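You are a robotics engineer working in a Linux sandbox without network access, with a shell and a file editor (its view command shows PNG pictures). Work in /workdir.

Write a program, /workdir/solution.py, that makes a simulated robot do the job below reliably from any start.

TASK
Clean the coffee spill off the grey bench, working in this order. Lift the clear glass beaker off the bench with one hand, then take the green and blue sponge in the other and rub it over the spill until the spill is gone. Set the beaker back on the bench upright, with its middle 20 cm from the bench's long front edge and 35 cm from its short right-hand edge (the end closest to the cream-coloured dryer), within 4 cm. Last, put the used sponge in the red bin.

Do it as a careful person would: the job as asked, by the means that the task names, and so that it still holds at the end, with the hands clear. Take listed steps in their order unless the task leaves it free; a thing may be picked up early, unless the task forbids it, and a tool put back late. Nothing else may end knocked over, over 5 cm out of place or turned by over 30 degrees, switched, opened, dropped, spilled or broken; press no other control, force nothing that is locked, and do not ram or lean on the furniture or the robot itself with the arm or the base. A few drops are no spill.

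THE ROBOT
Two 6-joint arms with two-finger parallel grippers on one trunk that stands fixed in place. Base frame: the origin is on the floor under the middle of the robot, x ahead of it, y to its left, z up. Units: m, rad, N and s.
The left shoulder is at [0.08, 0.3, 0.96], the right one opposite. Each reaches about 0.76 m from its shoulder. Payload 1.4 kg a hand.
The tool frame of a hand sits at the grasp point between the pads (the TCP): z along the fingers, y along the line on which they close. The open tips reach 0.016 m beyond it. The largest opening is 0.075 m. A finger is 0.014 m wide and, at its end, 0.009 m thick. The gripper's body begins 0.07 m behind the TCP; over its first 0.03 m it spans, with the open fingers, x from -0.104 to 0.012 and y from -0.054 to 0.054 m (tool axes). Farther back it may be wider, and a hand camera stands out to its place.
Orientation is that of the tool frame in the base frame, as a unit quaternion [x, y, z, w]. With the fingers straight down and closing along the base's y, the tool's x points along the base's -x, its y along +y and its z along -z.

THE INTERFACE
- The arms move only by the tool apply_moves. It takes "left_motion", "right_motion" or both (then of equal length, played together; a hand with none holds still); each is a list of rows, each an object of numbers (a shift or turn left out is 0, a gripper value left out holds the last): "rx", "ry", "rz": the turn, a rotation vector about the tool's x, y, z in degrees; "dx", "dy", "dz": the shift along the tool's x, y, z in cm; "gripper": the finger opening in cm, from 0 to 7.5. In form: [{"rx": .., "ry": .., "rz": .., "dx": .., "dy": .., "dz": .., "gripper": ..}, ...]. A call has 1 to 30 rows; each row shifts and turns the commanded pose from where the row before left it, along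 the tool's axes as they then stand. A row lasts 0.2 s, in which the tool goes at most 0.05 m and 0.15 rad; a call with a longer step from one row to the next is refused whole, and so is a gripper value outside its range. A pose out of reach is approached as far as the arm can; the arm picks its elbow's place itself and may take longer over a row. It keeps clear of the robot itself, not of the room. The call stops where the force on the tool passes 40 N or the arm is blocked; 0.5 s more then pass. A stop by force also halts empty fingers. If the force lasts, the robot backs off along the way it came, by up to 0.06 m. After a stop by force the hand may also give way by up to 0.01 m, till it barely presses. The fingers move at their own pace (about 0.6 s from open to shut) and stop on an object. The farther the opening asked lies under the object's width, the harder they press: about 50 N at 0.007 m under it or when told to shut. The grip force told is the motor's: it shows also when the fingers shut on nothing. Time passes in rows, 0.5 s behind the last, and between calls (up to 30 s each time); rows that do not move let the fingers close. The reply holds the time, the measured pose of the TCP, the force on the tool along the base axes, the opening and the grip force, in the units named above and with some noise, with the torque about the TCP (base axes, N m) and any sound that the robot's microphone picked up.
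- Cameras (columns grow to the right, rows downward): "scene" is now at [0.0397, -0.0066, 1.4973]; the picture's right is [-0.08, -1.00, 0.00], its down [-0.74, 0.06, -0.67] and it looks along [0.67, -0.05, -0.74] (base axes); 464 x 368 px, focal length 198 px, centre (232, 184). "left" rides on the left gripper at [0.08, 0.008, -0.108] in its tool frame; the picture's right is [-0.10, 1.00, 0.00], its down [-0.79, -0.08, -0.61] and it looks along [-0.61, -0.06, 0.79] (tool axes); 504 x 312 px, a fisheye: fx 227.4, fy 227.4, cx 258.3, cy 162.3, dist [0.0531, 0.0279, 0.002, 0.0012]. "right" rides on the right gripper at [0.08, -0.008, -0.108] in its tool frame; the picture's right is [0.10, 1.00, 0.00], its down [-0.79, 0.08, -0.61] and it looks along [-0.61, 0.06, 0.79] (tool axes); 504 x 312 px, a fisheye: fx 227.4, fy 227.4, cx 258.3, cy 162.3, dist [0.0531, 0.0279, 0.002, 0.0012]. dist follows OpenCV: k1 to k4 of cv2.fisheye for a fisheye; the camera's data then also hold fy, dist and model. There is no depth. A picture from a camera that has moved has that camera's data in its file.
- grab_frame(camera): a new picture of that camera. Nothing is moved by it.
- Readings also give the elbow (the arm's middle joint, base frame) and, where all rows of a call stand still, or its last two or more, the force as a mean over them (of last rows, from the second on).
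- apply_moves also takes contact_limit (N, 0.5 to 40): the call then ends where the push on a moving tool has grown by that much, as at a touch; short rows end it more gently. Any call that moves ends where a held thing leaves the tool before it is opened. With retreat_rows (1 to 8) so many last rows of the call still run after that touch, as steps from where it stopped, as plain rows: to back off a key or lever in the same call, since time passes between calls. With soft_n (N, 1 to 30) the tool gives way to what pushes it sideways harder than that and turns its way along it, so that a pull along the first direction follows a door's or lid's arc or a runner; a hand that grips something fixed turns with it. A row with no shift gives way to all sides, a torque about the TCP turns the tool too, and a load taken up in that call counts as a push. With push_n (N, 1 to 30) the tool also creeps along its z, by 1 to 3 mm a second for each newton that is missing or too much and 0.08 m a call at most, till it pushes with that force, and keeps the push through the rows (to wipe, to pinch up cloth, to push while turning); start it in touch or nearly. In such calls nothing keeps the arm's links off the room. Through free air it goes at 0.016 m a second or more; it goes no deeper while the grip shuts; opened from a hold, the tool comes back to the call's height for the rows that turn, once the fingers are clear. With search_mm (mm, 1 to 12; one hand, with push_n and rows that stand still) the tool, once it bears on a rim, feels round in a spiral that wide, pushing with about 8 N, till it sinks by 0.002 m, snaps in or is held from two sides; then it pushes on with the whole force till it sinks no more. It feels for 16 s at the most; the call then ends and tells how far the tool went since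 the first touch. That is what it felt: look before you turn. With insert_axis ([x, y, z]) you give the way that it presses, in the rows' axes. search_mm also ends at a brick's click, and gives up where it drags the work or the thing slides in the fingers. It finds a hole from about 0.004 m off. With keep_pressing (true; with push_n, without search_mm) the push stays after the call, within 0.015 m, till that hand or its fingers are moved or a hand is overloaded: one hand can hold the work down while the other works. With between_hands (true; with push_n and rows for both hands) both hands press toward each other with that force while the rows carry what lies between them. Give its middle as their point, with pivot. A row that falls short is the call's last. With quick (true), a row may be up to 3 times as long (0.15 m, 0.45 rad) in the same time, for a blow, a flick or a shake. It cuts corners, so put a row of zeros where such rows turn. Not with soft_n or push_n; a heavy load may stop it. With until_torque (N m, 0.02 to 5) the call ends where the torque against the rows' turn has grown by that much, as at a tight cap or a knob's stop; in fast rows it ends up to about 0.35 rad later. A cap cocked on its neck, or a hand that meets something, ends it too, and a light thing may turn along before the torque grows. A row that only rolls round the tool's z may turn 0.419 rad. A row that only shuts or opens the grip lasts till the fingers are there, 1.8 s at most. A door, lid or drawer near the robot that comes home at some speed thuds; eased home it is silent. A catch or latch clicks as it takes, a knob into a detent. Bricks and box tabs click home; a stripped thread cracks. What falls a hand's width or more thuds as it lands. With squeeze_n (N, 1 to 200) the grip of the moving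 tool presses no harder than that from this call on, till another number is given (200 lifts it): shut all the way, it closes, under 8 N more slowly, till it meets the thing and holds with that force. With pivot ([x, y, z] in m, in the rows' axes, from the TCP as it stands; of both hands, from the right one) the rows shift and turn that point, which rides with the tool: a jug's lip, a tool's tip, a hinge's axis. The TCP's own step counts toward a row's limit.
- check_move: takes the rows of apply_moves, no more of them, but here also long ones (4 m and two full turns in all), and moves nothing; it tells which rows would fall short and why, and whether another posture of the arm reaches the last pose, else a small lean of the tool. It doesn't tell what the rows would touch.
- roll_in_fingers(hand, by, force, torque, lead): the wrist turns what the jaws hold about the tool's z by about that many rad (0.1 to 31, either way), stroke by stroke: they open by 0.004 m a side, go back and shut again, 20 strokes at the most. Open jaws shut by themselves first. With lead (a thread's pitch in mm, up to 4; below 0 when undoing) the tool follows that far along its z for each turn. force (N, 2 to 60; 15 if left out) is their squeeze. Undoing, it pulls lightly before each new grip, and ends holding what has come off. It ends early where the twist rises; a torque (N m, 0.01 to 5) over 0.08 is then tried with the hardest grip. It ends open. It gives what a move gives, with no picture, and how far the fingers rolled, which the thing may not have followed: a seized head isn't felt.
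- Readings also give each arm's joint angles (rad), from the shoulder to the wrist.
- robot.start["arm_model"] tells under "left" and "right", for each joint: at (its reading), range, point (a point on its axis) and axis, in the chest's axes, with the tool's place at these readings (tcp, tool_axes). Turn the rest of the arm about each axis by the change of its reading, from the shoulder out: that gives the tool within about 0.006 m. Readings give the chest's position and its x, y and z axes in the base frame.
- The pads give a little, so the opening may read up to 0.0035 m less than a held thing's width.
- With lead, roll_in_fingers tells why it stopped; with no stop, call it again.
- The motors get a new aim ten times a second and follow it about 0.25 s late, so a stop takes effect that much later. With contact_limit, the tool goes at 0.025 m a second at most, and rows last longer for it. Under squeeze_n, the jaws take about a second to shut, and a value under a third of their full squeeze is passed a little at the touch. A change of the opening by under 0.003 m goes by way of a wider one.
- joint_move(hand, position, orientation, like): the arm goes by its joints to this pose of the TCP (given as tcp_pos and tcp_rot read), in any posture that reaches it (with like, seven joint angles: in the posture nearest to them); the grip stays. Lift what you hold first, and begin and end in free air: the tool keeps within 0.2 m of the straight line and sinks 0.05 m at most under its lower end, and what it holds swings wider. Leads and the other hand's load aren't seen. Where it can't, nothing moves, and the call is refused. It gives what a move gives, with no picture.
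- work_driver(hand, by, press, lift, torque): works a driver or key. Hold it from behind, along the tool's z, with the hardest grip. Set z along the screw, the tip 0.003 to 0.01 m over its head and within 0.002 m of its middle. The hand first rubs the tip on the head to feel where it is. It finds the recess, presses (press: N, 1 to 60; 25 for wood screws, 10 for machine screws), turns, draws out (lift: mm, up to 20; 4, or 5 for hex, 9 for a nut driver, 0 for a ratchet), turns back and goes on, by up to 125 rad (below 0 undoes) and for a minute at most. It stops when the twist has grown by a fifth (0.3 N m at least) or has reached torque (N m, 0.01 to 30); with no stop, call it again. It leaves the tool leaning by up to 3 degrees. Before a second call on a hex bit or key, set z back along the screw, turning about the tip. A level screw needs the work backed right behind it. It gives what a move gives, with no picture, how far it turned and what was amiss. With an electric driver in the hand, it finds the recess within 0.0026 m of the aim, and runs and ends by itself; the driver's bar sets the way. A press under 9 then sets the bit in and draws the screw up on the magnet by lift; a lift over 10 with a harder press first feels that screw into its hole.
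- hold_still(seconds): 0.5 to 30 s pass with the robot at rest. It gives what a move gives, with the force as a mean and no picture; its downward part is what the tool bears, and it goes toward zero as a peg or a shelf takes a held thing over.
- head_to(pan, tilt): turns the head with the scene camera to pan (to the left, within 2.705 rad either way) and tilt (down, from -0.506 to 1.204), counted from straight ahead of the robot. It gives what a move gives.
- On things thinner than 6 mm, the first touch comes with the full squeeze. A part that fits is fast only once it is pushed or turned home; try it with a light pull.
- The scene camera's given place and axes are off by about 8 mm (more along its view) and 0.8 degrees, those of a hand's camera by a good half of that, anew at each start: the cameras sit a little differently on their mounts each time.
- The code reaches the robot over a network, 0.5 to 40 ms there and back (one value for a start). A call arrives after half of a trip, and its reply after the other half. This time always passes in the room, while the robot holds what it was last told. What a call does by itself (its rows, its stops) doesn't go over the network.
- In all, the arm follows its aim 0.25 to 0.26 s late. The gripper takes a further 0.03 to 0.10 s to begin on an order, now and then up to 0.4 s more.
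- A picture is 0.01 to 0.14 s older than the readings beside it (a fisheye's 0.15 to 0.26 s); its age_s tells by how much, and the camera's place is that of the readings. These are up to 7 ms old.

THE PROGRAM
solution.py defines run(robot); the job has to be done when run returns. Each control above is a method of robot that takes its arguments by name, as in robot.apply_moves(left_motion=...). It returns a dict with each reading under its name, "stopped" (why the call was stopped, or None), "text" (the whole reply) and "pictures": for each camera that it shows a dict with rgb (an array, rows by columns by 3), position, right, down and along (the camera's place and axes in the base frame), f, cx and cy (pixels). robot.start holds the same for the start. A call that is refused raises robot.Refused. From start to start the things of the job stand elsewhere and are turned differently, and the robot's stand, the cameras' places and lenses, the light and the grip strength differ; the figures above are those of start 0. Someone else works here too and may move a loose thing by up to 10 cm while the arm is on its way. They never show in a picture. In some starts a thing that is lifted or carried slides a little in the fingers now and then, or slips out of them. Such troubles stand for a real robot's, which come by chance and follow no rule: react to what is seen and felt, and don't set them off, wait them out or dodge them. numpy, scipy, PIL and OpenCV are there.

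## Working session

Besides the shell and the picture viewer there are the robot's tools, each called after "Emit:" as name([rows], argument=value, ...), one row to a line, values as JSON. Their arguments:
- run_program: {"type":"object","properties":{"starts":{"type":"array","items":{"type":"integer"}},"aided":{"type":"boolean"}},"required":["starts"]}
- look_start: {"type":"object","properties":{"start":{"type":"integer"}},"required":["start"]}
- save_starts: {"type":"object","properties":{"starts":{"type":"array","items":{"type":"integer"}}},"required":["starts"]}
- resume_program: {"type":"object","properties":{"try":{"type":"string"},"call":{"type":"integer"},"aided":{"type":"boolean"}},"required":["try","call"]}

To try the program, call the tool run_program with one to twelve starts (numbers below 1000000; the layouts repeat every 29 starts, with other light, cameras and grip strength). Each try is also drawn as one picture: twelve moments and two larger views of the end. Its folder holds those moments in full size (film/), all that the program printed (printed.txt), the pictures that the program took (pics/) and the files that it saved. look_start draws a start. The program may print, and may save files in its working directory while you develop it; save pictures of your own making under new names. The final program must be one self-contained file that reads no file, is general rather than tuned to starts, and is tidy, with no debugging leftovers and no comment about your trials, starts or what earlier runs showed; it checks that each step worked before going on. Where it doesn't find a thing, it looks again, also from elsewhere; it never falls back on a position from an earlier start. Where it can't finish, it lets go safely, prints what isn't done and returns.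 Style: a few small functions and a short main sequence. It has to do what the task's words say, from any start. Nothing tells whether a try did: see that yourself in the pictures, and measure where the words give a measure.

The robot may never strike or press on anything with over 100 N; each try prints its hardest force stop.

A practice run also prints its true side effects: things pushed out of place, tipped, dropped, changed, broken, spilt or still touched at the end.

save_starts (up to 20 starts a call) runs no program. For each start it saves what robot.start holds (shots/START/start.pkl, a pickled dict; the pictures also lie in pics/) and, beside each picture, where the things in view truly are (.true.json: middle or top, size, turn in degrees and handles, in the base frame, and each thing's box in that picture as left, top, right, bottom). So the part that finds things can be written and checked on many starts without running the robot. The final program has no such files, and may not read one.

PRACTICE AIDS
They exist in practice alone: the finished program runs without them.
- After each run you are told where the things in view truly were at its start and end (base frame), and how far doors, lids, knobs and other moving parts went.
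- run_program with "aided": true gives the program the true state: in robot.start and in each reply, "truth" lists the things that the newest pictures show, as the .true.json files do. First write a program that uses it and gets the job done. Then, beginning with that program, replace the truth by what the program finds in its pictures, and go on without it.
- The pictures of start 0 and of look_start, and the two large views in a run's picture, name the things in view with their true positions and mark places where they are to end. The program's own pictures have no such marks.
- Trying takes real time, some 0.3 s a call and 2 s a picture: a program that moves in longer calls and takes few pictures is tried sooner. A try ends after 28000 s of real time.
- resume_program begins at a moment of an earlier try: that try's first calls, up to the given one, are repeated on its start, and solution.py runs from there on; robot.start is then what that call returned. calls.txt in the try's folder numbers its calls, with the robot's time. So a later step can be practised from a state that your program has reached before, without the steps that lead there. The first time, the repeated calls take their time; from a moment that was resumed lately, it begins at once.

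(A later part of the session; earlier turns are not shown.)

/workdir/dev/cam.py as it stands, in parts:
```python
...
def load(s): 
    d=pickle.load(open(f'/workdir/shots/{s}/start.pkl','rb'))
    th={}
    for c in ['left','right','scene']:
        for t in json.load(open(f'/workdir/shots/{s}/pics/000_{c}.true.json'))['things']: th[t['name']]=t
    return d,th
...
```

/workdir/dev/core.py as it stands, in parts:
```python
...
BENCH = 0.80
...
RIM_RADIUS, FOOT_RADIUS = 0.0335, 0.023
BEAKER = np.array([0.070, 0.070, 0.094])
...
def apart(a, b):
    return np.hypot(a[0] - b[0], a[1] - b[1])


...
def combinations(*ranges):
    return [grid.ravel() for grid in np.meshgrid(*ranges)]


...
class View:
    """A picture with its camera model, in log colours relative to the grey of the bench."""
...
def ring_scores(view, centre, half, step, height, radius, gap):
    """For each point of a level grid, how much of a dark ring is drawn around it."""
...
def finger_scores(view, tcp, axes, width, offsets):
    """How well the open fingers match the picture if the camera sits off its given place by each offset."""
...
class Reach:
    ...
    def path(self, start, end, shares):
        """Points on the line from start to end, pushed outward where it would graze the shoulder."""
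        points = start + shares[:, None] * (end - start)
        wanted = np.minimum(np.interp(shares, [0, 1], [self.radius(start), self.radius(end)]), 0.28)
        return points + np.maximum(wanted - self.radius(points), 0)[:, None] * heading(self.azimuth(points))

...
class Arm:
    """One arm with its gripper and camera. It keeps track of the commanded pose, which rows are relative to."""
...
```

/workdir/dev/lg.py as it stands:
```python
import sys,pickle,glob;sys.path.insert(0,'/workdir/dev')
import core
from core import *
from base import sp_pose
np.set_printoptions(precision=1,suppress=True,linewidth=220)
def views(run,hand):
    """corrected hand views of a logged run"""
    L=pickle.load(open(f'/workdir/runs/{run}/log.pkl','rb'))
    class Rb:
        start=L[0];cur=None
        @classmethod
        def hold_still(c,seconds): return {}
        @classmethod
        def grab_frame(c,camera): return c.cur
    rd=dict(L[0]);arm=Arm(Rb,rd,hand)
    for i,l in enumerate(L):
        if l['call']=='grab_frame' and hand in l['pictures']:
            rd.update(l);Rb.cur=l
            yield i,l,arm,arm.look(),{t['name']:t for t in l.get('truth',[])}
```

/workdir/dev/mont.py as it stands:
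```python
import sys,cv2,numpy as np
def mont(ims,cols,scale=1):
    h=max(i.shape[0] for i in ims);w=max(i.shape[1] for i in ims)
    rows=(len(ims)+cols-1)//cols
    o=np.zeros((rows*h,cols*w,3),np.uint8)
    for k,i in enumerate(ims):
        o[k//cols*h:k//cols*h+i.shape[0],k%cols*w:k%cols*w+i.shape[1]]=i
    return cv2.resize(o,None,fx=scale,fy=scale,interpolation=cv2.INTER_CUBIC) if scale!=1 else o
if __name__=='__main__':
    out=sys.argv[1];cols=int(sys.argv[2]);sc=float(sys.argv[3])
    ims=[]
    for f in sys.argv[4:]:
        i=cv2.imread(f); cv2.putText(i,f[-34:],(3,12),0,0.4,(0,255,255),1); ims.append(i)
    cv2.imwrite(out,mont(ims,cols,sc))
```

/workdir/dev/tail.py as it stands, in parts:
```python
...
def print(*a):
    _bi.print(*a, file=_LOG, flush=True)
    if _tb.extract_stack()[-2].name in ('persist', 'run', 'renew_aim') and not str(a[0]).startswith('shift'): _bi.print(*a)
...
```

```bash
cd /workdir && grep -n -B6 -A3 -E "fell short" runs/030_start1/log.txt | cut -c1-330; grep -n -A3 DROP runs/030_start*/log.txt | cut -c1-200; grep -n -A50 "bin_sponge: the left" runs/030_start1/log.txt | grep -v -E "find_lean|joint_move" | cut -c1-190
```

```text
23-       plan_pinch [ 0.2009 -0.1443  0.887 ] az 29 tilt 25.0 roll 0 slack 0.046
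24- 12 t 26.8 lift_beaker>close_in>go r n7 tcp [ 0.1858 -0.1522  0.9436] err [0. 0. 2.] w 0.0402 g 0.0 F [3.0, -0.9, 0.5] 
25- 14 close_in>spot>look grab_frame {'camera': 'right'}
26-       find_lean [ 1.6  3.7 -3.2]
27-       find_beaker [ 0.218 -0.172  0.816  0.   ]
28- 15 t 31.0 take>settle>go r n11 tcp [ 0.2065 -0.136   0.9137] err [ 8.  9. 30.] w 0.0402 g 0.1 F [-2.7, -0.7, 12.8]  right hand out of reach, approached as far as the arm can: row 9 (row 9: the arm would meet the robot's body; short by 0.005 m and 0.0 rad)
29:wipe: the right hand fell short of its aim
30- 17 t 33.7 back_off>release>set_jaws l n3 tcp [0.2002 0.5789 0.9799] err [ 0. -1. -0.] w 0.0751 g 0.1 F [-0.7, -2.4, -1.2] 
31- 18 t 35.0 back_off>park>go l n4 tcp [0.2002 0.5789 0.9799] err [ 0. -1. -0.] w 0.0751 g 0.1 F [-0.7, -1.6, -0.2] 
32- 19 persist>back_off>renew_aim joint_move {'hand': 'left', 'position': [np.float64(0.2), np.float64(0.58), np.float64(0.98)], 'orientation': [np.float64(-0.5212936319938876), np.float64(0.8433361502907104), np.float64(0.06862960862840017), np.float64(0.11102731049151159)], 'like': [-1.103, 0.075, 0.0, 1.735, 1.068, 1.573, -0.
runs/030_start1/log.txt:76:DROP
runs/030_start1/log.txt-77-wipe: the rows must be a list of 1 to 30 entries
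runs/030_start1/log.txt-78- 51 t100.8 persist>back_off>go l n4 tcp [0.2888 0.1861 0.9045] err [ 0. -0.  0.] w 0.0476 g 3.9 F [-0.3, 0.3, -1.4] 
runs/030_start1/log.txt-79- 52 persist>back_off>renew_aim joint_move {'hand': 'left', 'position': [np.float64(0.2887), np.float64(0.1862), np.float64(0.9044)], 'orientation': [np.float64(-0.5591764480
--
runs/030_start1/log.txt:134:DROP
runs/030_start1/log.txt-135- 99 t196.4 clear_left_hand>carry>go l n13 tcp [0.3287 0.1589 0.9094] err [-1.  0. -1.] w 0.0449 g 3.7 F [-0.9, 0.0, -0.9] 
runs/030_start1/log.txt-136-100 t198.3 clear_left_hand>carry>go l n7 tcp [0.3314 0.2057 0.9131] err [ 3. -2.  1.] w 0.0449 g 3.9 F [2.6, -1.7, 0.7] 
runs/030_start1/log.txt-137-101 t200.2 clear_left_hand>carry>go l n7 tcp [0.3331 0.2527 0.91  ] err [-3. -2. -3.] w 0.0449 g 3.9 F [-3.9, -1.2, -1.1] 
--
runs/030_start1/log.txt:164:DROP
runs/030_start1/log.txt-165-121 t247.6 bin_sponge>close_in>go l n24 tcp [0.4892 0.1966 0.9227] err [-1.  2.  1.] w 0.0000 g 42.2 F [-1.3, 1.8, -0.5] 
runs/030_start1/log.txt-166-bin_sponge: the left hand has lost what it held
runs/030_start1/log.txt-167-123 t250.7 back_off>release>set_jaws l n3 tcp [0.4892 0.1965 0.9227] err [-1.  2.  1.] w 0.0747 g 0.0 F [-0.1, 0.7, 0.7] 
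--
runs/030_start24/log.txt:53:DROP
runs/030_start24/log.txt-54- 33 t 68.5 wipe>look_for_stains>go l n22 tcp [0.4642 0.1398 0.9158] err [-3.  1.  0.] w 0.0510 g 3.9 F [-1.6, 1.1, 2.2] 
runs/030_start24/log.txt-55- 35 wipe>look_for_stains>look grab_frame {'camera': 'left'}
runs/030_start24/log.txt-56-        TRUE lab beaker [0.419, -0.161, 0.91] 84.0 3 ('held', array([ 12., -34., -28.]), 'read-true', array([1., 3., 7.]))
--
runs/030_start24/log.txt:99:DROP
runs/030_start24/log.txt-100- 69 t144.0 clear_left_hand>carry>go l n13 tcp [0.4792 0.214  0.9137] err [-1.  0. -4.] w 0.0508 g 3.5 F [2.7, 0.3, 0.2] 
runs/030_start24/log.txt-101- 70 t145.9 clear_left_hand>carry>go l n7 tcp [0.475  0.2603 0.9113] err [-3. -1. -7.] w 0.0508 g 3.7 F [-2.5, -0.8, 0.1] 
runs/030_start24/log.txt-102- 71 t148.4 clear_left_hand>carry>go l n7 tcp [0.4739 0.3074 0.9163] err [-2. -2. -3.] w 0.0508 g 4.1 F [-1.0, -0.6, -1.6] 
--
runs/030_start24/log.txt:127:DROP
runs/030_start24/log.txt-128- 89 t189.2 bin_sponge>close_in>go l n21 tcp [0.5606 0.3414 0.9328] err [-2.  1.  3.] w 0.0502 g 4.3 F [-1.8, 0.2, 0.6] 
runs/030_start24/log.txt-129- 90 t190.5 bin_sponge>close_in>go l n4 tcp [0.5616 0.3414 0.924 ] err [-1.  1.  7.] w 0.0502 g 4.0 F [0.8, 0.4, 1.4] 
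runs/030_start24/log.txt-130- 92 close_in>spot>look grab_frame {'camera': 'left'}
--
runs/030_start3/log.txt:54:DROP
runs/030_start3/log.txt-55- 34 t 68.5 wipe>look_for_stains>go l n19 tcp [0.5279 0.0785 0.9088] err [-2.  2.  1.] w 0.0530 g 3.6 F [-4.0, 2.0, 0.0] 
runs/030_start3/log.txt-56- 36 wipe>look_for_stains>look grab_frame {'camera': 'left'}
runs/030_start3/log.txt-57-        TRUE lab beaker [0.48, -0.203, 0.907] 9.0 3 ('held', array([  4., -32., -31.]), 'read-true', array([-1., -3., 10.]))
--
runs/030_start3/log.txt:100:DROP
runs/030_start3/log.txt-101- 70 t147.3 clear_left_hand>carry>go l n13 tcp [0.521  0.1735 0.9027] err [-1. -1. -6.] w 0.0599 g 2.0 F [1.2, -0.9, -0.1] 
runs/030_start3/log.txt-102-set_beaker: the left hand has lost what it held
runs/030_start3/log.txt-103- 72 t150.8 persist>back_off>go l n7 tcp [0.5211 0.1741 0.8942] err [-1. -1.  6.] w 0.0599 g 2.2 F [-0.6, 0.4, 1.9] 
--
runs/030_start3/log.txt:157:DROP
runs/030_start3/log.txt-158-111 t229.6 bin_sponge>close_in>go l n17 tcp [0.5779 0.2953 0.9307] err [-1.  3.  1.] w 0.0497 g 3.8 F [-3.7, 0.6, -1.0] 
runs/030_start3/log.txt-159-112 t230.9 bin_sponge>close_in>go l n4 tcp [0.5784 0.295  0.9241] err [-1.  2.  6.] w 0.0497 g 3.9 F [0.2, 0.7, 1.7] 
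runs/030_start3/log.txt-160-114 close_in>spot>look grab_frame {'camera': 'left'}
166:bin_sponge: the left hand has lost what it held
167-123 t250.7 back_off>release>set_jaws l n3 tcp [0.4892 0.1965 0.9227] err [-1.  2.  1.] w 0.0747 g 0.0 F [-0.1, 0.7, 0.7] 
168-124 t252.2 park>rise>go l n5 tcp [0.4888 0.1968 0.9492] err [-1.  2. -1.] w 0.0747 g 0.1 F [-3.3, 2.0, -1.3] 
169-125 t256.5 back_off>park>go l n19 tcp [0.1993 0.5784 0.9798] err [-1. -2. -0.] w 0.0747 g 0.0 F [-3.3, -5.2, -3.2] 
171-127 t260.0 back_off>release>set_jaws r n3 tcp [ 0.2002 -0.5793  0.9808] err [0. 1. 1.] w 0.0397 g 0.0 F [-0.6, 1.9, -0.7] 
172-128 t261.5 back_off>park>go r n4 tcp [ 0.2002 -0.5793  0.9807] err [0. 1. 1.] w 0.0747 g 0.1 F [-0.2, -0.4, -0.4] 
174-130 persist>bin_sponge>views grab_frame {'camera': 'scene'}
175-        TRUE sponge [0.393, 0.24, 0.816] None None
176-        TRUE reject bin [0.574, 0.203, 0.825] -13.0 0
177-       find_bin [ 0.5796  0.2028  0.8    77.9299]
178-       find_filled_bin None
179-131 take_sponge>search>views grab_frame {'camera': 'scene'}
180-       find_sponge None
181-132 take_sponge>search>views head_to {'pan': -0.3, 'tilt': 0.9}
182-133 take_sponge>search>views grab_frame {'camera': 'scene'}
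183-134 take_sponge>search>views head_to {'pan': 0, 'tilt': 0.9}
184-       find_sponge None
185-135 take_sponge>search>views head_to {'pan': 0.3, 'tilt': 0.9}
186-136 take_sponge>search>views grab_frame {'camera': 'scene'}
187-137 take_sponge>search>views head_to {'pan': 0, 'tilt': 0.9}
188-       find_sponge None
189-138 t272.7 search>views>go l n21 tcp [0.4209 0.1524 1.0403] err [1. 2. 0.] w 0.0747 g 0.0 F [-3.9, 2.3, -3.0] 
190-140 search>views>look grab_frame {'camera': 'left'}
192-141 t278.7 views>park>go l n21 tcp [0.2009 0.576  0.9791] err [ 1. -4. -1.] w 0.0747 g 0.0 F [-1.3, -3.5, -1.1] 
193-       find_sponge None
194-142 t283.4 search>views>go r n21 tcp [ 0.4194 -0.1513  1.04  ] err [-1. -1.  0.] w 0.0747 g 0.0 F [-6.2, -2.7, -5.8] 
195-144 search>views>look grab_frame {'camera': 'right'}
197-145 t289.5 views>park>go r n21 tcp [ 0.1994 -0.5751  0.9799] err [-1.  5. -0.] w 0.0747 g 0.1 F [-1.1, 4.3, -2.0] 
198-       find_sponge [ 0.3962  0.2436  0.8    39.0092]
199-       find_bin [ 0.5807  0.2086  0.8    77.3713]
200-       find_bottle [ 0.5615 -0.3038  0.8     0.    ]
201-       plan_sponge_grip [0.3835 0.2401 0.827 ] az 39 tilt 30.0 roll 0 slack 0.165
202-146 t295.4 take_sponge>close_in>go l n22 tcp [0.3762 0.2371 0.93  ] err [-2.  1.  0.] w 0.0747 g 0.0 F [-3.4, 2.3, -0.1] 
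203-147 t296.9 take_sponge>close_in>go l n5 tcp [0.38  0.235 0.894] err [ 2. -1.  4.] w 0.0747 g 0.0 F [0.8, 0.0, 1.7] 
204-149 close_in>spot>look grab_frame {'camera': 'left'}
206-       find_sponge [ 0.3898  0.2418  0.8013 39.6679]
207-       plan_sponge_grip [0.3782 0.2323 0.8283] az 40 tilt 30.0 roll -0 slack 0.159
208-150 t300.8 take_sponge>close_in>go l n6 tcp [0.3797 0.2314 0.8626] err [ 1. -1.  4.] w 0.0747 g 0.1 F [0.5, 1.0, 1.8] 
209-152 close_in>spot>look grab_frame {'camera': 'left'}
211-       find_sponge [ 0.39    0.2418  0.7995 39.6795]
212-153 t305.1 take>settle>go l n8 tcp [0.3787 0.2321 0.8257] err [ 2. -1.  3.] w 0.0747 g 0.0 F [-1.1, -0.2, 1.8] 
213-154 t307.6 take_sponge>take>set_jaws l n3 tcp [0.3781 0.232  0.8238] err [ 1. -1.  2.] w 0.0548 g 3.6 F [1.0, 0.3, 0.7] 
214-155 t310.4 clear_left_hand>take_sponge>go l n11 tcp [0.3748 0.2338 0.9053] err [-2.  1. -5.] w 0.0514 g 3.6 F [-0.6, 0.1, -4.2] 
215-156 t312.1 clear_left_hand>carry>go l n6 tcp [0.3648 0.2754 0.9086] err [-1. -2. -1.] w 0.0514 g 4.4 F [2.4, -2.0, 0.0] 
216-157 t313.9 clear_left_hand>carry>go l n6 tcp [0.3547 0.3211 0.9087] err [-1.  0. -1.] w 0.0514 g 4.0 F [3.9, -1.3, 1.0] 
```

View /workdir/runs/030_start1/film.png

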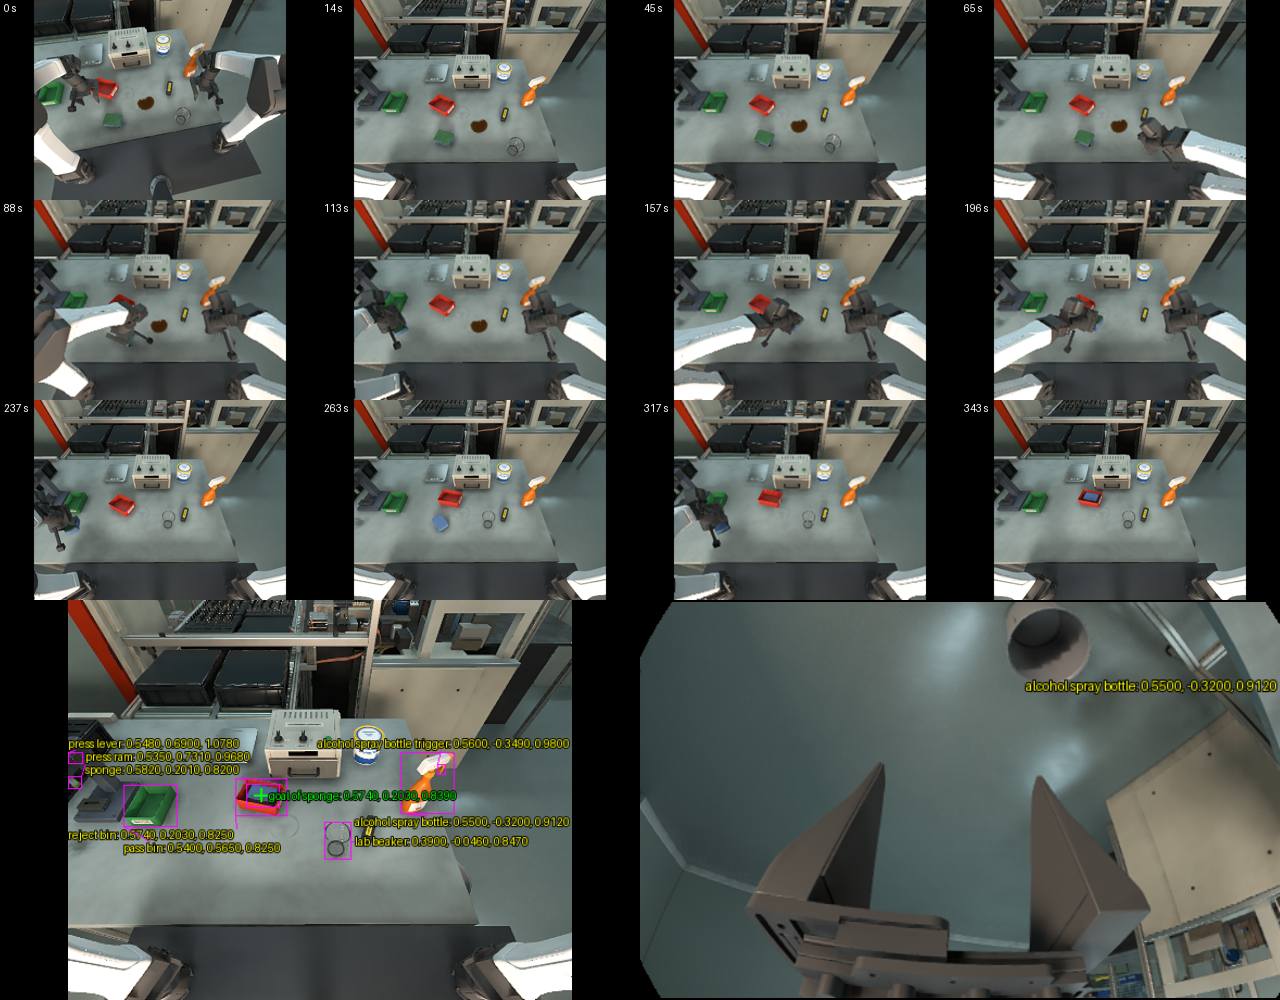

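```bash
cd /workdir && sed -n 1,75p runs/030_start1/log.txt | grep -v joint_move | cut -c1-190; sed -n 14,32p runs/018_start1/printed.txt | cut -c1-170; python3 dev/mont.py v/a.png 2 1.5 runs/030_start1/pics/0[0-3]*_right.png
```

```text
drops {('left', 'look_for_stains'): [0, 6.0], ('left', 'set_beaker>clear_left_hand>carry'): [1, 6.0], ('left', 'bin_sponge>close_in>go'): [0, 6.0]}
  1 run>persist>survey head_to {'pan': 0, 'tilt': 0.9}
  2 t  3.5 park>rise>go l n8 tcp [0.392  0.2964 0.9432] err [-2. -1. -7.] w 0.0751 g 0.0 F [-3.3, 0.2, -1.8] 
  3 t  7.2 survey>park>go l n16 tcp [0.1999 0.5776 0.9792] err [-0. -2. -1.] w 0.0751 g 0.0 F [-0.6, -3.5, -1.0] 
  4 t  9.4 park>rise>go r n8 tcp [ 0.3069 -0.2989  0.9463] err [ 0.  1. -4.] w 0.0750 g 0.1 F [-2.4, -0.6, -1.9] 
  5 t 13.1 survey>park>go r n16 tcp [ 0.1983 -0.5767  0.9806] err [-2.  3.  1.] w 0.0750 g 0.0 F [1.9, 0.1, 0.4] 
  6 survey>search>views grab_frame {'camera': 'scene'}
        TRUE lab beaker [0.236, -0.171, 0.847] 53.0 0
        TRUE sponge [0.3, 0.201, 0.816] None None
        TRUE reject bin [0.518, 0.249, 0.825] -31.0 0
       find_spill 503 [0.38  0.006] [0.0794 0.0972]
       find_bin [ 0.5223  0.2482  0.8    59.5034]
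       find_bottle [ 0.5629 -0.3106  0.8     0.    ]
  7 survey>search>views grab_frame {'camera': 'scene'}
       find_mark [ 0.396 -0.054  0.8  ]
  8 lift_beaker>search>views grab_frame {'camera': 'scene'}
       find_beaker [ 0.238 -0.176  0.8    0.   ]
       plan_pinch [ 0.2207 -0.1471  0.869 ] az 25 tilt 25.0 roll 0 slack 0.056
  9 t 22.5 lift_beaker>close_in>go r n30 tcp [ 0.2211 -0.1823  0.9495] err [1. 2. 1.] w 0.0750 g 0.1 F [1.7, 0.3, 0.5] 
 11 close_in>spot>look grab_frame {'camera': 'right'}
       find_lean [ 1.4  1.7 -3.4]
       find_beaker [ 0.22  -0.172  0.818  0.   ]
       plan_pinch [ 0.2009 -0.1443  0.887 ] az 29 tilt 25.0 roll 0 slack 0.046
 12 t 26.8 lift_beaker>close_in>go r n7 tcp [ 0.1858 -0.1522  0.9436] err [0. 0. 2.] w 0.0402 g 0.0 F [3.0, -0.9, 0.5] 
 14 close_in>spot>look grab_frame {'camera': 'right'}
       find_lean [ 1.6  3.7 -3.2]
       find_beaker [ 0.218 -0.172  0.816  0.   ]
 15 t 31.0 take>settle>go r n11 tcp [ 0.2065 -0.136   0.9137] err [ 8.  9. 30.] w 0.0402 g 0.1 F [-2.7, -0.7, 12.8]  right hand out of reach, approached as far as the arm can: row 9 (row 9: 
wipe: the right hand fell short of its aim
 17 t 33.7 back_off>release>set_jaws l n3 tcp [0.2002 0.5789 0.9799] err [ 0. -1. -0.] w 0.0751 g 0.1 F [-0.7, -2.4, -1.2] 
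 18 t 35.0 back_off>park>go l n4 tcp [0.2002 0.5789 0.9799] err [ 0. -1. -0.] w 0.0751 g 0.1 F [-0.7, -1.6, -0.2] 
 20 t 36.9 back_off>release>set_jaws r n3 tcp [ 0.207  -0.1356  0.9136] err [ 1.  0. -0.] w 0.0402 g 0.0 F [-3.3, -1.6, 12.6] 
 21 t 38.6 park>rise>go r n6 tcp [ 0.1987 -0.1451  0.931 ] err [ -8.  -9. -19.] w 0.0402 g 0.0 F [-1.4, -0.9, -1.9] 
 22 t 44.9 back_off>park>go r n29 tcp [ 0.1975 -0.5847  0.9816] err [-3. -5.  2.] w 0.0750 g 0.0 F [-1.1, 3.7, -1.7] 
 24 lift_beaker>search>views grab_frame {'camera': 'scene'}
        TRUE lab beaker [0.251, -0.159, 0.847] 54.0 0
       find_beaker [ 0.252 -0.162  0.8    0.   ]
       plan_pinch [ 0.2124 -0.1306  0.869 ] az 30 tilt 25.0 roll -0 slack 0.062
 25 t 53.1 lift_beaker>close_in>go r n30 tcp [ 0.2191 -0.1679  0.9506] err [ 4. -0.  2.] w 0.0750 g 0.0 F [1.0, -0.5, 0.5] 
 26 t 54.0 lift_beaker>close_in>go r n2 tcp [ 0.2161 -0.1668  0.9499] err [1. 1. 2.] w 0.0750 g 0.0 F [1.9, 3.8, 2.4] 
 28 close_in>spot>look grab_frame {'camera': 'right'}
       find_lean [ 1.8  2.  -3.2]
       find_beaker [ 0.249 -0.158  0.808  0.   ]
       plan_pinch [ 0.2261 -0.1333  0.877 ] az 37 tilt 25.0 roll 0 slack 0.060
 29 t 57.7 lift_beaker>close_in>go r n6 tcp [ 0.2134 -0.1446  0.9343] err [ 1. -1.  2.] w 0.0399 g 0.1 F [0.8, -0.8, 1.3] 
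 31 close_in>spot>look grab_frame {'camera': 'right'}
       find_lean [ 1.4  1.9 -3.4]
       find_beaker [ 0.251 -0.156  0.806  0.   ]
 32 t 62.4 take>settle>go r n12 tcp [ 0.2276 -0.1291  0.876 ] err [1. 1. 3.] w 0.0399 g 0.0 F [-0.5, 0.3, 2.6] 
 33 t 65.4 lift_beaker>take>set_jaws r n3 tcp [ 0.2274 -0.1281  0.8749] err [1. 2. 2.] w 0.0105 g 23.8 F [0.7, -0.2, 1.5] 
 34 t 67.9 wipe>lift_beaker>go r n10 tcp [ 0.2245 -0.1325  0.9253] err [-2. -2. -4.] w 0.0104 g 23.4 F [-0.1, 0.0, -3.3] 
 35 t 69.6 carry_beaker>carry>go r n6 tcp [ 0.2484 -0.1591  0.9254] err [-3. -1. -2.] w 0.0104 g 23.8 F [0.4, 0.7, -0.8] 
 36 t 71.4 carry_beaker>carry>go r n6 tcp [ 0.2697 -0.1887  0.9241] err [-2.  0. -0.] w 0.0106 g 23.4 F [-0.7, 0.1, 0.2] 
 37 t 73.1 carry_beaker>carry>go r n6 tcp [ 0.2841 -0.2225  0.9214] err [-2. -0. -1.] w 0.0106 g 22.9 F [-0.2, 0.8, -1.0] 
 38 t 74.8 persist>wipe>go r n6 tcp [ 0.2828 -0.2224  0.9392] err [-4.  0. -6.] w 0.0106 g 22.2 F [-2.1, -1.8, -3.7] 
 39 take_sponge>search>views grab_frame {'camera': 'scene'}
        TRUE lab beaker [0.288, -0.251, 0.913] 27.0 1 ('held', array([  5., -29., -26.]), 'read-true', array([ 3., -7.,  4.]))
       find_sponge [ 0.3009  0.1978  0.8    74.0477]
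       plan_sponge_grip [0.2958 0.1894 0.827 ] az 74 tilt 30.0 roll 0 slack 0.018
 40 t 82.0 take_sponge>close_in>go l n28 tcp [0.2934 0.1853 0.929 ] err [-0.  3. -1.] w 0.0751 g 0.1 F [-2.1, 3.4, -0.1] 
 41 t 83.6 take_sponge>close_in>go l n5 tcp [0.2955 0.1833 0.8926] err [2. 1. 3.] w 0.0751 g 0.1 F [0.6, 0.3, 1.6] 
 43 close_in>spot>look grab_frame {'camera': 'left'}
        TRUE lab beaker [0.289, -0.251, 0.914] 27.0 1 ('held', array([  5., -28., -26.]), 'read-true', array([ 3., -7.,  4.]))
       find_lean [-1.4 -3.2  0.6]
       find_sponge [ 0.2968  0.1982  0.8051 72.7386]
       plan_sponge_grip [0.2924 0.1839 0.8321] az 73 tilt 30.0 roll 0 slack 0.020
 44 t 87.8 take_sponge>close_in>go l n5 tcp [0.2936 0.1841 0.8643] err [1. 0. 2.] w 0.0751 g 0.1 F [0.6, 0.1, 2.0] 
 46 close_in>spot>look grab_frame {'camera': 'left'}
       find_lean [-1.7 -3.4  0.3]
       find_sponge [ 0.2965  0.1986  0.804  72.4847]
 47 t 92.4 take>settle>go l n8 tcp [0.2928 0.1835 0.8322] err [ 2. -1.  3.] w 0.0751 g 0.0 F [1.2, -0.5, 1.6] 
 48 t 95.1 take_sponge>take>set_jaws l n3 tcp [0.2922 0.184  0.8315] err [ 1. -0.  3.] w 0.0510 g 3.9 F [-0.6, 0.3, 2.5] 
 49 t 97.9 wipe>take_sponge>go l n11 tcp [0.2887 0.1862 0.9043] err [-2.  2. -6.] w 0.0476 g 4.0 F [0.5, 0.1, -2.3] 
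       find_mark [ 0.3982 -0.0565  0.8   ]
  8 lift_beaker>search>views grab_frame {'camera': 'scene'}
       find_beaker [ 0.236 -0.176  0.8    0.   ]
       plan_pinch [ 0.2136 -0.1495  0.879 ] az 25 tilt 25.0 roll 0 slack 0.051
  9 t 21.7 lift_beaker>close_in>go r n30 tcp [ 0.2247 -0.1798  0.9518] err [1. 2. 1.] w 0.0750 g 0.1 F [1.7, 0.4, 0.5] 
 11 lift_beaker>close_in>look grab_frame {'camera': 'right'}
       find_lean [ 1.7  1.7 -3.4]
       find_beaker [ 0.236 -0.171  0.806  0.   ]
       plan_pinch [ 0.2131 -0.1449  0.885 ] az 26 tilt 25.0 roll 0 slack 0.053
 12 t 25.4 lift_beaker>close_in>go r n6 tcp [ 0.2027 -0.1516  0.9327] err [ 0. -1.  3.] w 0.0401 g 0.0 F [0.9, -1.4, 1.9] 
 14 lift_beaker>close_in>look grab_frame {'camera': 'right'}
       find_lean [ 2.   4.3 -3.2]
       find_beaker [ 0.234 -0.168  0.804  0.   ]
 15 t 29.5 take>settle>go r n10 tcp [ 0.2118 -0.1383  0.8827] err [1. 3. 2.] w 0.0401 g 0.0 F [0.4, 0.3, 2.9] 
 16 t 30.9 take>settle>go r n4 tcp [ 0.212  -0.1398  0.8822] err [1. 4. 2.] w 0.0401 g 0.0 F [1.6, 3.4, 0.3] 
 17 t 33.6 lift_beaker>take>set_jaws r n3 tcp [ 0.2117 -0.1424  0.8812] err [1. 1. 1.] w 0.0094 g 25.3 F [-2.1, -0.1, 0.7] 
 18 t 36.3 wipe>lift_beaker>go r n11 tcp [ 0.2094 -0.1453  0.945 ] err [-1. -1. -6.] w 0.0092 g 24.7 F [0.5, -0.5, -3.2] 
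 19 t 39.7 wipe>carry>go r n13 tcp [ 0.3068 -0.2281  0.9372] err [-6. -1. -4.] w 0.0092 g 24.2 F [1.2, 0.6, -0.2] 
 20 take_sponge>search>views grab_frame {'camera': 'scene'}
```

View /workdir/v/a.png

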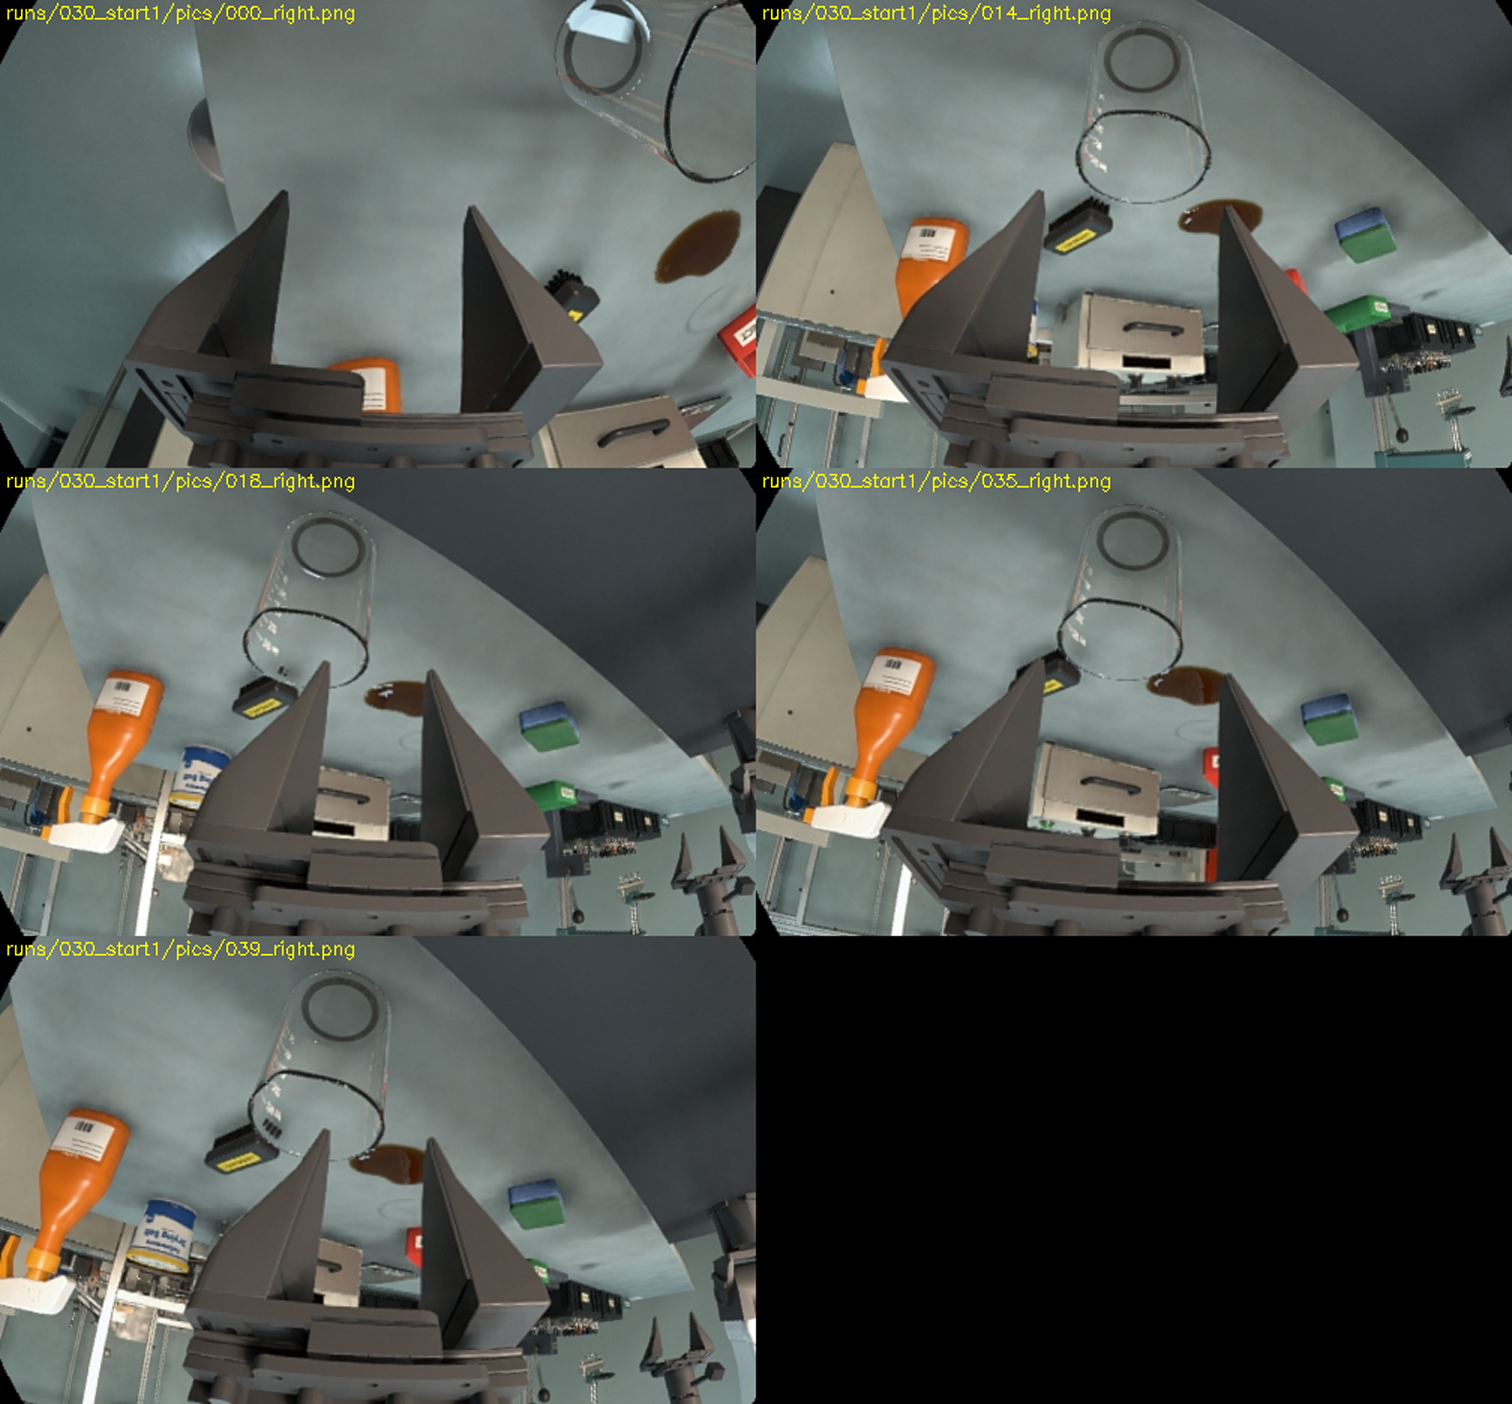

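```bash
cd /workdir/dev && cat > t35.py <<'E'
from lg import *
import os
from multiprocessing import Pool
RISES=np.arange(-0.020, 0.025, 0.002)
def f(r):
    o=[]
    try:
      for i,l,arm,v,th in views(r,'right'):
        b=th.get('lab beaker')
        if not b or b['tilt']>2 or b['centre'][2]>.85 or apart(b['centre'],arm.tcp)>.12: continue
        near=np.array([*b['centre'][:2],BENCH,0])
        F=[ring_scores(v,near,(.04,.04),.001,BENCH+.002+z,FOOT_RADIUS,.0055)[1] for z in RISES]
        R=[ring_scores(v,near,(.04,.04),.001,BENCH+BEAKER[2]+z,RIM_RADIUS,.0045)[1] for z in RISES]
        o.append((r,i,arm.width,b['yaw'],np.float32(F),np.float32(R),v,near,arm.tcp,arm.axes))
    except Exception as e: print(r,e)
    return o
if __name__=='__main__':
  rs=[os.path.basename(r) for r in sorted(glob.glob('../runs/*')) if os.path.exists(r+'/log.pkl') and os.path.basename(r)>'012']
  with Pool(2) as p: D=sum(p.map(f,rs),[])
  pickle.dump(D,open('../v/bk.pkl','wb'));print(len(D))
E
OMP_NUM_THREADS=1 python3 t35.py; cat > t36.py <<'E'
from lg import *
from t35 import RISES
D=pickle.load(open('../v/bk.pkl','rb'))
def est(S):
    k,i,j=np.unravel_index(S.argmax(),S.shape);return np.array([i-40,j-40,RISES[k]*1000])
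def mf(F,n): return ndimage.maximum_filter(F,(1,n,n))
pri=(RISES[:,None,None]-.004)**2
V={'old':lambda F,R:(R+mf(F,21)[10])-9*(abs(RISES)>.0121)[:,None,None],
'wide':lambda F,R:(R+mf(F,21)[10])-9*((RISES<-.0141)|(RISES>.0181))[:,None,None],
'rigid1':lambda F,R:R+F,'rigid3':lambda F,R:R+mf(F,3),'rigid5':lambda F,R:R+mf(F,5),'rigid7':lambda F,R:R+mf(F,7),'rigid11':lambda F,R:R+mf(F,11),
'r5p':lambda F,R:R+mf(F,5)-pri*500,'r7p':lambda F,R:R+mf(F,7)-pri*500,'r11p':lambda F,R:R+mf(F,11)-pri*500,'r7pp':lambda F,R:R+mf(F,7)-pri*1500}
E={}
for n,f in V.items():
    e=E[n]=np.array([est(f(d[4],d[5])) for d in D]);m=np.median(e,0)
    pair=np.array([e[k+1]-e[k] for k in range(len(D)-1) if D[k][0]==D[k+1][0] and D[k+1][1]-D[k][1]<5])
    print('%8s'%n,'med',m,'std',e.std(0),'max',abs(e-m).max(0),'pair std',pair.std(0),'pair max',abs(pair).max(0))
for k,d in enumerate(D):
    if max(abs(E[n][k][:2]-[-4,1]).max() for n in('old','wide','rigid5','r7p'))>5: print(d[0],d[1],'%.3f'%d[2],*[E[n][k] for n in('old','wide','rigid3','rigid5','r7p')])
E
python3 t36.py
```

```text
97
     old med [-4.  1.  6.] std [2.9 2.7 4.7] max [10.  9. 12.] pair std [2.6 2.2 1.5] pair max [10.  6.  4.]
    wide med [-4.  1.  6.] std [3.3 2.7 4.9] max [14.  9. 12.] pair std [2.5 2.1 1.5] pair max [10.  6.  4.]
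  rigid1 med [-4.  1.  6.] std [3.3 2.7 5.1] max [17.  7. 12.] pair std [2.3 2.1 1.5] pair max [7. 6. 4.]
  rigid3 med [-4.  1.  6.] std [3.2 2.6 5.2] max [16.  7. 12.] pair std [2.  2.1 1.3] pair max [5. 6. 2.]
  rigid5 med [-4.  1.  6.] std [3.1 2.6 5.1] max [14.  7. 12.] pair std [1.9 2.1 1.2] pair max [5. 6. 2.]
  rigid7 med [-4.  1.  6.] std [3.1 2.7 5. ] max [14.  8. 12.] pair std [2.  2.1 1.3] pair max [6. 6. 2.]
 rigid11 med [-4.  1.  6.] std [3.3 2.7 5. ] max [14.  9. 12.] pair std [2.5 2.2 1.5] pair max [10.  6.  4.]
     r5p med [-4.  1.  6.] std [3.1 2.6 5. ] max [14.  7. 12.] pair std [1.8 2.1 1.3] pair max [5. 6. 2.]
     r7p med [-4.  1.  6.] std [3.1 2.7 4.9] max [14.  8. 12.] pair std [2.  2.1 1.3] pair max [6. 6. 2.]
    r11p med [-4.  1.  6.] std [3.3 2.7 4.9] max [14.  9. 12.] pair std [2.6 2.1 1.6] pair max [10.  6.  4.]
    r7pp med [-4.  1.  6.] std [3.2 2.7 4.7] max [14.  8. 12.] pair std [2.5 2.1 1.5] pair max [8. 6. 4.]
013_start1 10 0.075 [2. 1. 4.] [2. 1. 4.] [2. 1. 4.] [2. 1. 4.] [2. 1. 4.]
013_start17 88 0.075 [-4. -8.  2.] [-4. -8.  2.] [ 0. -5. -0.] [ 0. -5. -0.] [-4. -7.  2.]
013_start19 20 0.040 [-5.  1.  8.] [-5.  1.  8.] [-5.  1.  8.] [-9.  2. 10.] [-10.   2.  10.]
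018_start25 11 0.075 [-14.   0.  -2.] [-14.   0.  -2.] [-9.  1. -4.] [-9.  1. -4.] [-10.   1.  -4.]
018_start25 29 0.075 [-12.   1.  -2.] [-12.   1.  -2.] [-1.  0. -6.] [-1.  0. -6.] [-1.  0. -6.]
019_start53 90 0.075 [-7.  5. 10.] [-7.  5. 10.] [-10.   4.  12.] [-10.   4.  12.] [-7.  5. 10.]
019_start56 12 0.075 [-11.   2.   8.] [-11.   2.   8.] [-4.  3.  2.] [-4.  3.  2.] [-4.  3.  2.]
028_start53 14 0.040 [-7.  8. 10.] [-7.  8. 10.] [-7.  8. 10.] [-7.  8. 10.] [-7.  8. 10.]
028_start56 12 0.075 [-10.  -1.   8.] [-10.  -1.   8.] [-11.  -1.   8.] [-10.  -1.   8.] [-9.  1.  6.]
030_start1 11 0.075 [-7.  3. 12.] [-16.  -1.  18.] [-16.  -1.  18.] [-16.  -1.  18.] [-16.  -1.  18.]
030_start1 14 0.040 [-12.   1.  12.] [-18.  -1.  16.] [-20.  -1.  18.] [-18.  -1.  16.] [-18.  -1.  16.]
030_start1 144 0.075 [ 2. -1. 10.] [ 2. -1. 10.] [ 2. -1. 10.] [ 2. -1. 10.] [ 2. -1. 10.]
030_start24 14 0.040 [-4.  7.  8.] [-4.  7.  8.] [-4.  7.  8.] [-4.  7.  8.] [-4.  7.  8.]
```

```bash
cd /workdir/dev && cat > t37.py <<'E'
from lg import *
import os
from multiprocessing import Pool
def f(a):
    r,h=a;o='';last=0;rows=[]
    for i,l,arm,v,th in views(r,h):
        if arm.width>.07:
            s=arm.mount_scores-last;last=arm.mount_scores.copy()
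            rows.append((i,s.astype(np.float32)))
    st=pickle.load(open(f'/workdir/runs/{r}/log.pkl','rb'))[0]
    class Rb: start=st
    a=Arm(Rb,dict(st),h)
    s0=finger_scores(View(st['pictures'][h]),a.tcp,a.axes,a.width,a.mounts)
    return r,h,a.mounts.astype(np.float32),[(0,s0.astype(np.float32))]+rows
rs=[os.path.basename(r) for r in sorted(glob.glob('../runs/*')) if os.path.exists(r+'/log.pkl') and os.path.basename(r)>'018' and '029' not in r]
with Pool(2) as p: D=p.map(f,[(r,h) for h in('right','left') for r in rs])
pickle.dump(D,open('../v/mounts.pkl','wb'))
for r,h,M,rows in D:
    print(r,h[0],' | '.join('%d: %s %.2f'%(i,' '.join('%3.0f'%x for x in M[s.argmax()]*1000),s.max()) for i,s in rows[:5]))
E
OMP_NUM_THREADS=1 python3 t37.py
```

```text
018_start1 r 0:  -6   4   5 1.89 | 11:  -4   3   4 1.07
018_start11 r 0:   5   3   9 0.95 | 11:   1   3   8 1.26
018_start16 r 0:   7  -6 -12 1.13 | 11:  -4  -1   2 1.90
018_start25 r 0:   2   1   1 1.57 | 11:   2   1   2 1.51 | 29:   1   1   3 1.69
018_start4 r 0:  -9  -1   5 1.87 | 11:  -9  -1   5 1.76
019_start37 r 0:   2   3  -1 1.94 | 11:   2   3  -1 1.58
019_start38 r 0:   0  -3  -2 1.87 | 12:   2  -3  -1 1.20 | 15:  -5  -4 -11 0.86
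019_start40 r 0:   5   1   6 1.00 | 11:  -2   1  -4 1.60
019_start41 r 0:  -1  -4  -3 1.47 | 11:  -2  -4  -1 1.87 | 40:  -2  -4  -1 1.58 | 62:  -2  -4  -1 1.63 | 84:  -2  -4  -1 1.55
019_start46 r 0:  -3   1   5 1.70 | 11:  -2   1   4 1.68
019_start48 r 0:   2  -5   2 1.86 | 11:   2  -5  -0 1.65
019_start52 r 0:   3  -1   0 1.38 | 11:   5  -2  -1 1.59
019_start53 r 0:  -2   3   0 1.49 | 11:  -2   3   0 1.60 | 14:  -3   3  -0 1.35 | 90:  -3   3  -0 1.49 | 106:  -4   3   2 1.56
019_start54 r 0:  -6   2   8 1.53 | 11:  -5   1   9 1.77
019_start55 r 0:   4  -0   3 1.31 | 11:   3  -0   5 1.82 | 14:   4  -0   3 1.76
019_start56 r 0:  -1  -5   5 1.82 | 12:   1  -5   3 1.66 | 23:  -1  -5   5 1.25
019_start57 r 0:   3  -0 -15 1.26 | 11:   2  -1 -14 1.88
028_start41 r 0:  -1  -4  -3 1.47 | 11:  -1  -4  -3 1.82
028_start46 r 0:  -3   1   5 1.70 | 11:  -3   1   5 1.70
028_start53 r 0:  -2   3   0 1.49 | 11:  -2   3  -2 1.46
028_start56 r 0:  -1  -5   5 1.82 | 12:   0  -5   6 1.69
030_start1 r 0:  -6   4   5 1.89 | 11:   5   8 -14 1.15 | 28:  -7   5   9 1.01 | 144:  -5   4   4 1.20
030_start24 r 0:   1  -0  -2 1.63 | 11:   2  -0  -4 1.83
030_start3 r 0:  -3  -2   3 1.05 | 11:  -2  -2   1 1.53
018_start1 l 0:  -2  -0   1 1.63 | 24:  -2  -0   1 1.78 | 27:  -2   1  -1 1.81
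018_start11 l 0:  -2  -4   3 1.80 | 25:  -3  -3   5 1.82 | 28:  -3  -3   5 1.90
018_start16 l 0:  -2  -4   0 1.69 | 23:  -2  -3   3 1.41 | 26:  -3  -4   3 1.38
018_start25 l 0:   1  -2  -2 1.36 | 46:   1  -1  -2 1.69 | 49:   1  -1  -2 1.95
018_start4 l 0:   4  -2 -10 1.75 | 26:   3  -2  -8 1.19 | 29:   3  -2  -8 1.27
019_start37 l 0:   0   0   0 1.24 | 23:  -1   1   2 1.78 | 26:  -0   1   0 1.80
019_start38 l 0:  -4  -2  12 1.11 | 28:  -3  -1  10 1.72 | 31:  -3  -1  10 1.80
019_start40 l 0:  -1  -1   2 1.88 | 25:  -1  -1   2 1.90 | 28:  -1  -1   2 1.93
019_start41 l 0:  -5  -1   6 1.81 | 36:  -5  -0   6 1.03 | 58:  -5  -1   6 1.08 | 80:  -5  -1   6 1.13 | 102:  -5  -1   6 1.09
019_start46 l 0:  -3  -3   8 1.75 | 26:  -2  -3   6 1.93 | 29:  -2  -3   6 1.95
019_start48 l 0:  13   1 -13 1.13 | 23:   9   2 -10 1.73 | 26:   9   2  -8 1.75
019_start52 l 0:   2   2   2 1.72 | 24:   4   1   1 1.51 | 27:   4   1   1 1.70
019_start53 l 0:   4   3  -4 1.34 | 27:   3   3  -0 1.54 | 30:   4   3  -2 1.74
019_start54 l 0:  -7   4   7 1.42 | 25: -10   4  10 1.72 | 28:  -9   5   9 1.88
019_start55 l 0:  -3  -2   5 1.73 | 26:  -2  -2   3 1.82 | 29:  -3  -2   5 1.85
019_start56 l 0:  -3   1   3 1.31 | 36:  -3   1   3 1.78 | 39:  -3   2   3 1.81
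019_start57 l 0:  11   3  -4 1.08 | 23:  11   3  -4 1.20 | 27:  12   3  -6 1.14
028_start41 l 0:  -5  -1   6 1.81 | 26:  -4  -1   7 1.55 | 29:  -4  -0   7 1.73
028_start46 l 0:  -3  -3   8 1.75 | 26:  -2  -3   6 1.93 | 29:  -2  -3   6 1.95
028_start53 l 0:   4   3  -4 1.34 | 25:   3   3  -0 1.50 | 28:   4   3  -2 1.76
028_start56 l 0:  -3   1   3 1.31 | 29:  -3   2   3 1.83 | 33:  -5   1   4 1.83
030_start1 l 0:  -2  -0   1 1.63 | 43:  -1   1  -1 1.82 | 46:  -2   1  -1 1.79 | 140:  -2  -0  -1 1.75 | 149:  -2   1   1 1.09
030_start24 l 0:   6   5   2 1.38 | 26:   4   5   4 1.23 | 29:   5   6   2 1.63
030_start3 l 0:   1   5  -2 1.20 | 27:   1   6  -2 1.88 | 30:   1   5  -2 1.87 | 83:   1   5  -2 1.74 | 87:   1   6  -4 1.68
```

```bash
cd /workdir/dev && cat > t38.py <<'E'
from lg import *
D=pickle.load(open('../v/mounts.pkl','rb'))
G=np.stack(combinations(np.arange(-12, 13), np.arange(-12, 13), np.arange(-20, 21, 2)), -1)
ref={}
for r,h,M,rows in D:
    ref[r[4:],h]=ref.get((r[4:],h),0)+sum(s for i,s in rows)
R=np.array([G[s.argmax()] for s in ref.values()]);print('true spread',R.std(0),abs(R).max(0))
for w in (0,.02,.05,.1):
  pri=-w*((G/[4,4,7])**2).sum(1)/2
  for name,sel in (('first',lambda r:r[1:2]),('start+first',lambda r:r[:2])):
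    e=np.array([G[(pri+sum(s for i,s in sel(rows))).argmax()]-G[ref[r[4:],h].argmax()] for r,h,M,rows in D]);print(w,name,e.std(0),abs(e).max(0))
# hover views
for r,h,M,rows in D:
    if h!='right': continue
    L=pickle.load(open(f'/workdir/runs/{r}/log.pkl','rb'))
    for i,l in enumerate(L):
        if l['call']=='grab_frame' and h in l['pictures'] and abs(l['right_gripper_width']-.04)<.003:
            s=finger_scores(View(l['pictures'][h]),np.array(l['right_tcp_pos']),Rotation.from_quat(l['right_tcp_rot']).as_matrix(),l['right_gripper_width'],M.astype(float))
            print(r,i,G[s.argmax()]-G[ref[r[4:],h].argmax()],'%.2f'%s.max(),end=' | ');break
E
python3 t38.py
```

```text
true spread [2.7 2.8 6. ] [ 5  7 14]
0 first [0.9 0.7 3.1] [ 6  3 20]
0 start+first [0.2 0.1 0.5] [1 1 2]
0.02 first [0.9 0.7 3.1] [ 6  3 20]
0.02 start+first [0.2 0.1 0.5] [1 1 2]
0.05 first [0.4 0.5 1.3] [1 1 2]
0.05 start+first [0.3 0.2 0.6] [1 1 2]
0.1 first [0.4 0.5 1.2] [1 1 2]
0.1 start+first [0.2 0.2 0.6] [1 1 2]
018_start1 14 [0 0 0] 1.39 | 018_start11 14 [0 1 0] 1.54 | 018_start16 14 [0 0 0] 1.80 | 018_start25 14 [ 0  1 -4] 1.57 | 018_start4 14 [ 0 -1  2] 1.17 | 019_start37 14 [ 0  1 -4] 1.43 | 019_start38 18 [ -2   3 -16] 0.95 | 019_start40 14 [ 0  1 -2] 1.67 | 019_start41 14 [ 0  1 -4] 1.87 | 019_start46 14 [0 0 0] 1.75 | 019_start48 14 [1 0 2] 1.57 | 019_start52 14 [0 0 2] 1.77 | 019_start53 17 [ 0  1 -2] 1.73 | 019_start54 14 [ 0 -1  2] 1.43 | 019_start55 17 [ 0 -1  2] 1.77 | 019_start56 26 [-1  0  0] 1.50 | 019_start57 14 [ 0  1 -2] 1.79 | 028_start41 14 [0 0 0] 1.83 | 028_start46 14 [ 0 -1  2] 1.69 | 028_start53 14 [0 0 0] 1.76 | 028_start56 15 [0 0 0] 1.37 | 030_start1 14 [0 0 0] 1.58 | 030_start24 14 [-1 -1  2] 1.50 | 030_start3 14 [0 0 0] 1.81 | 
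```

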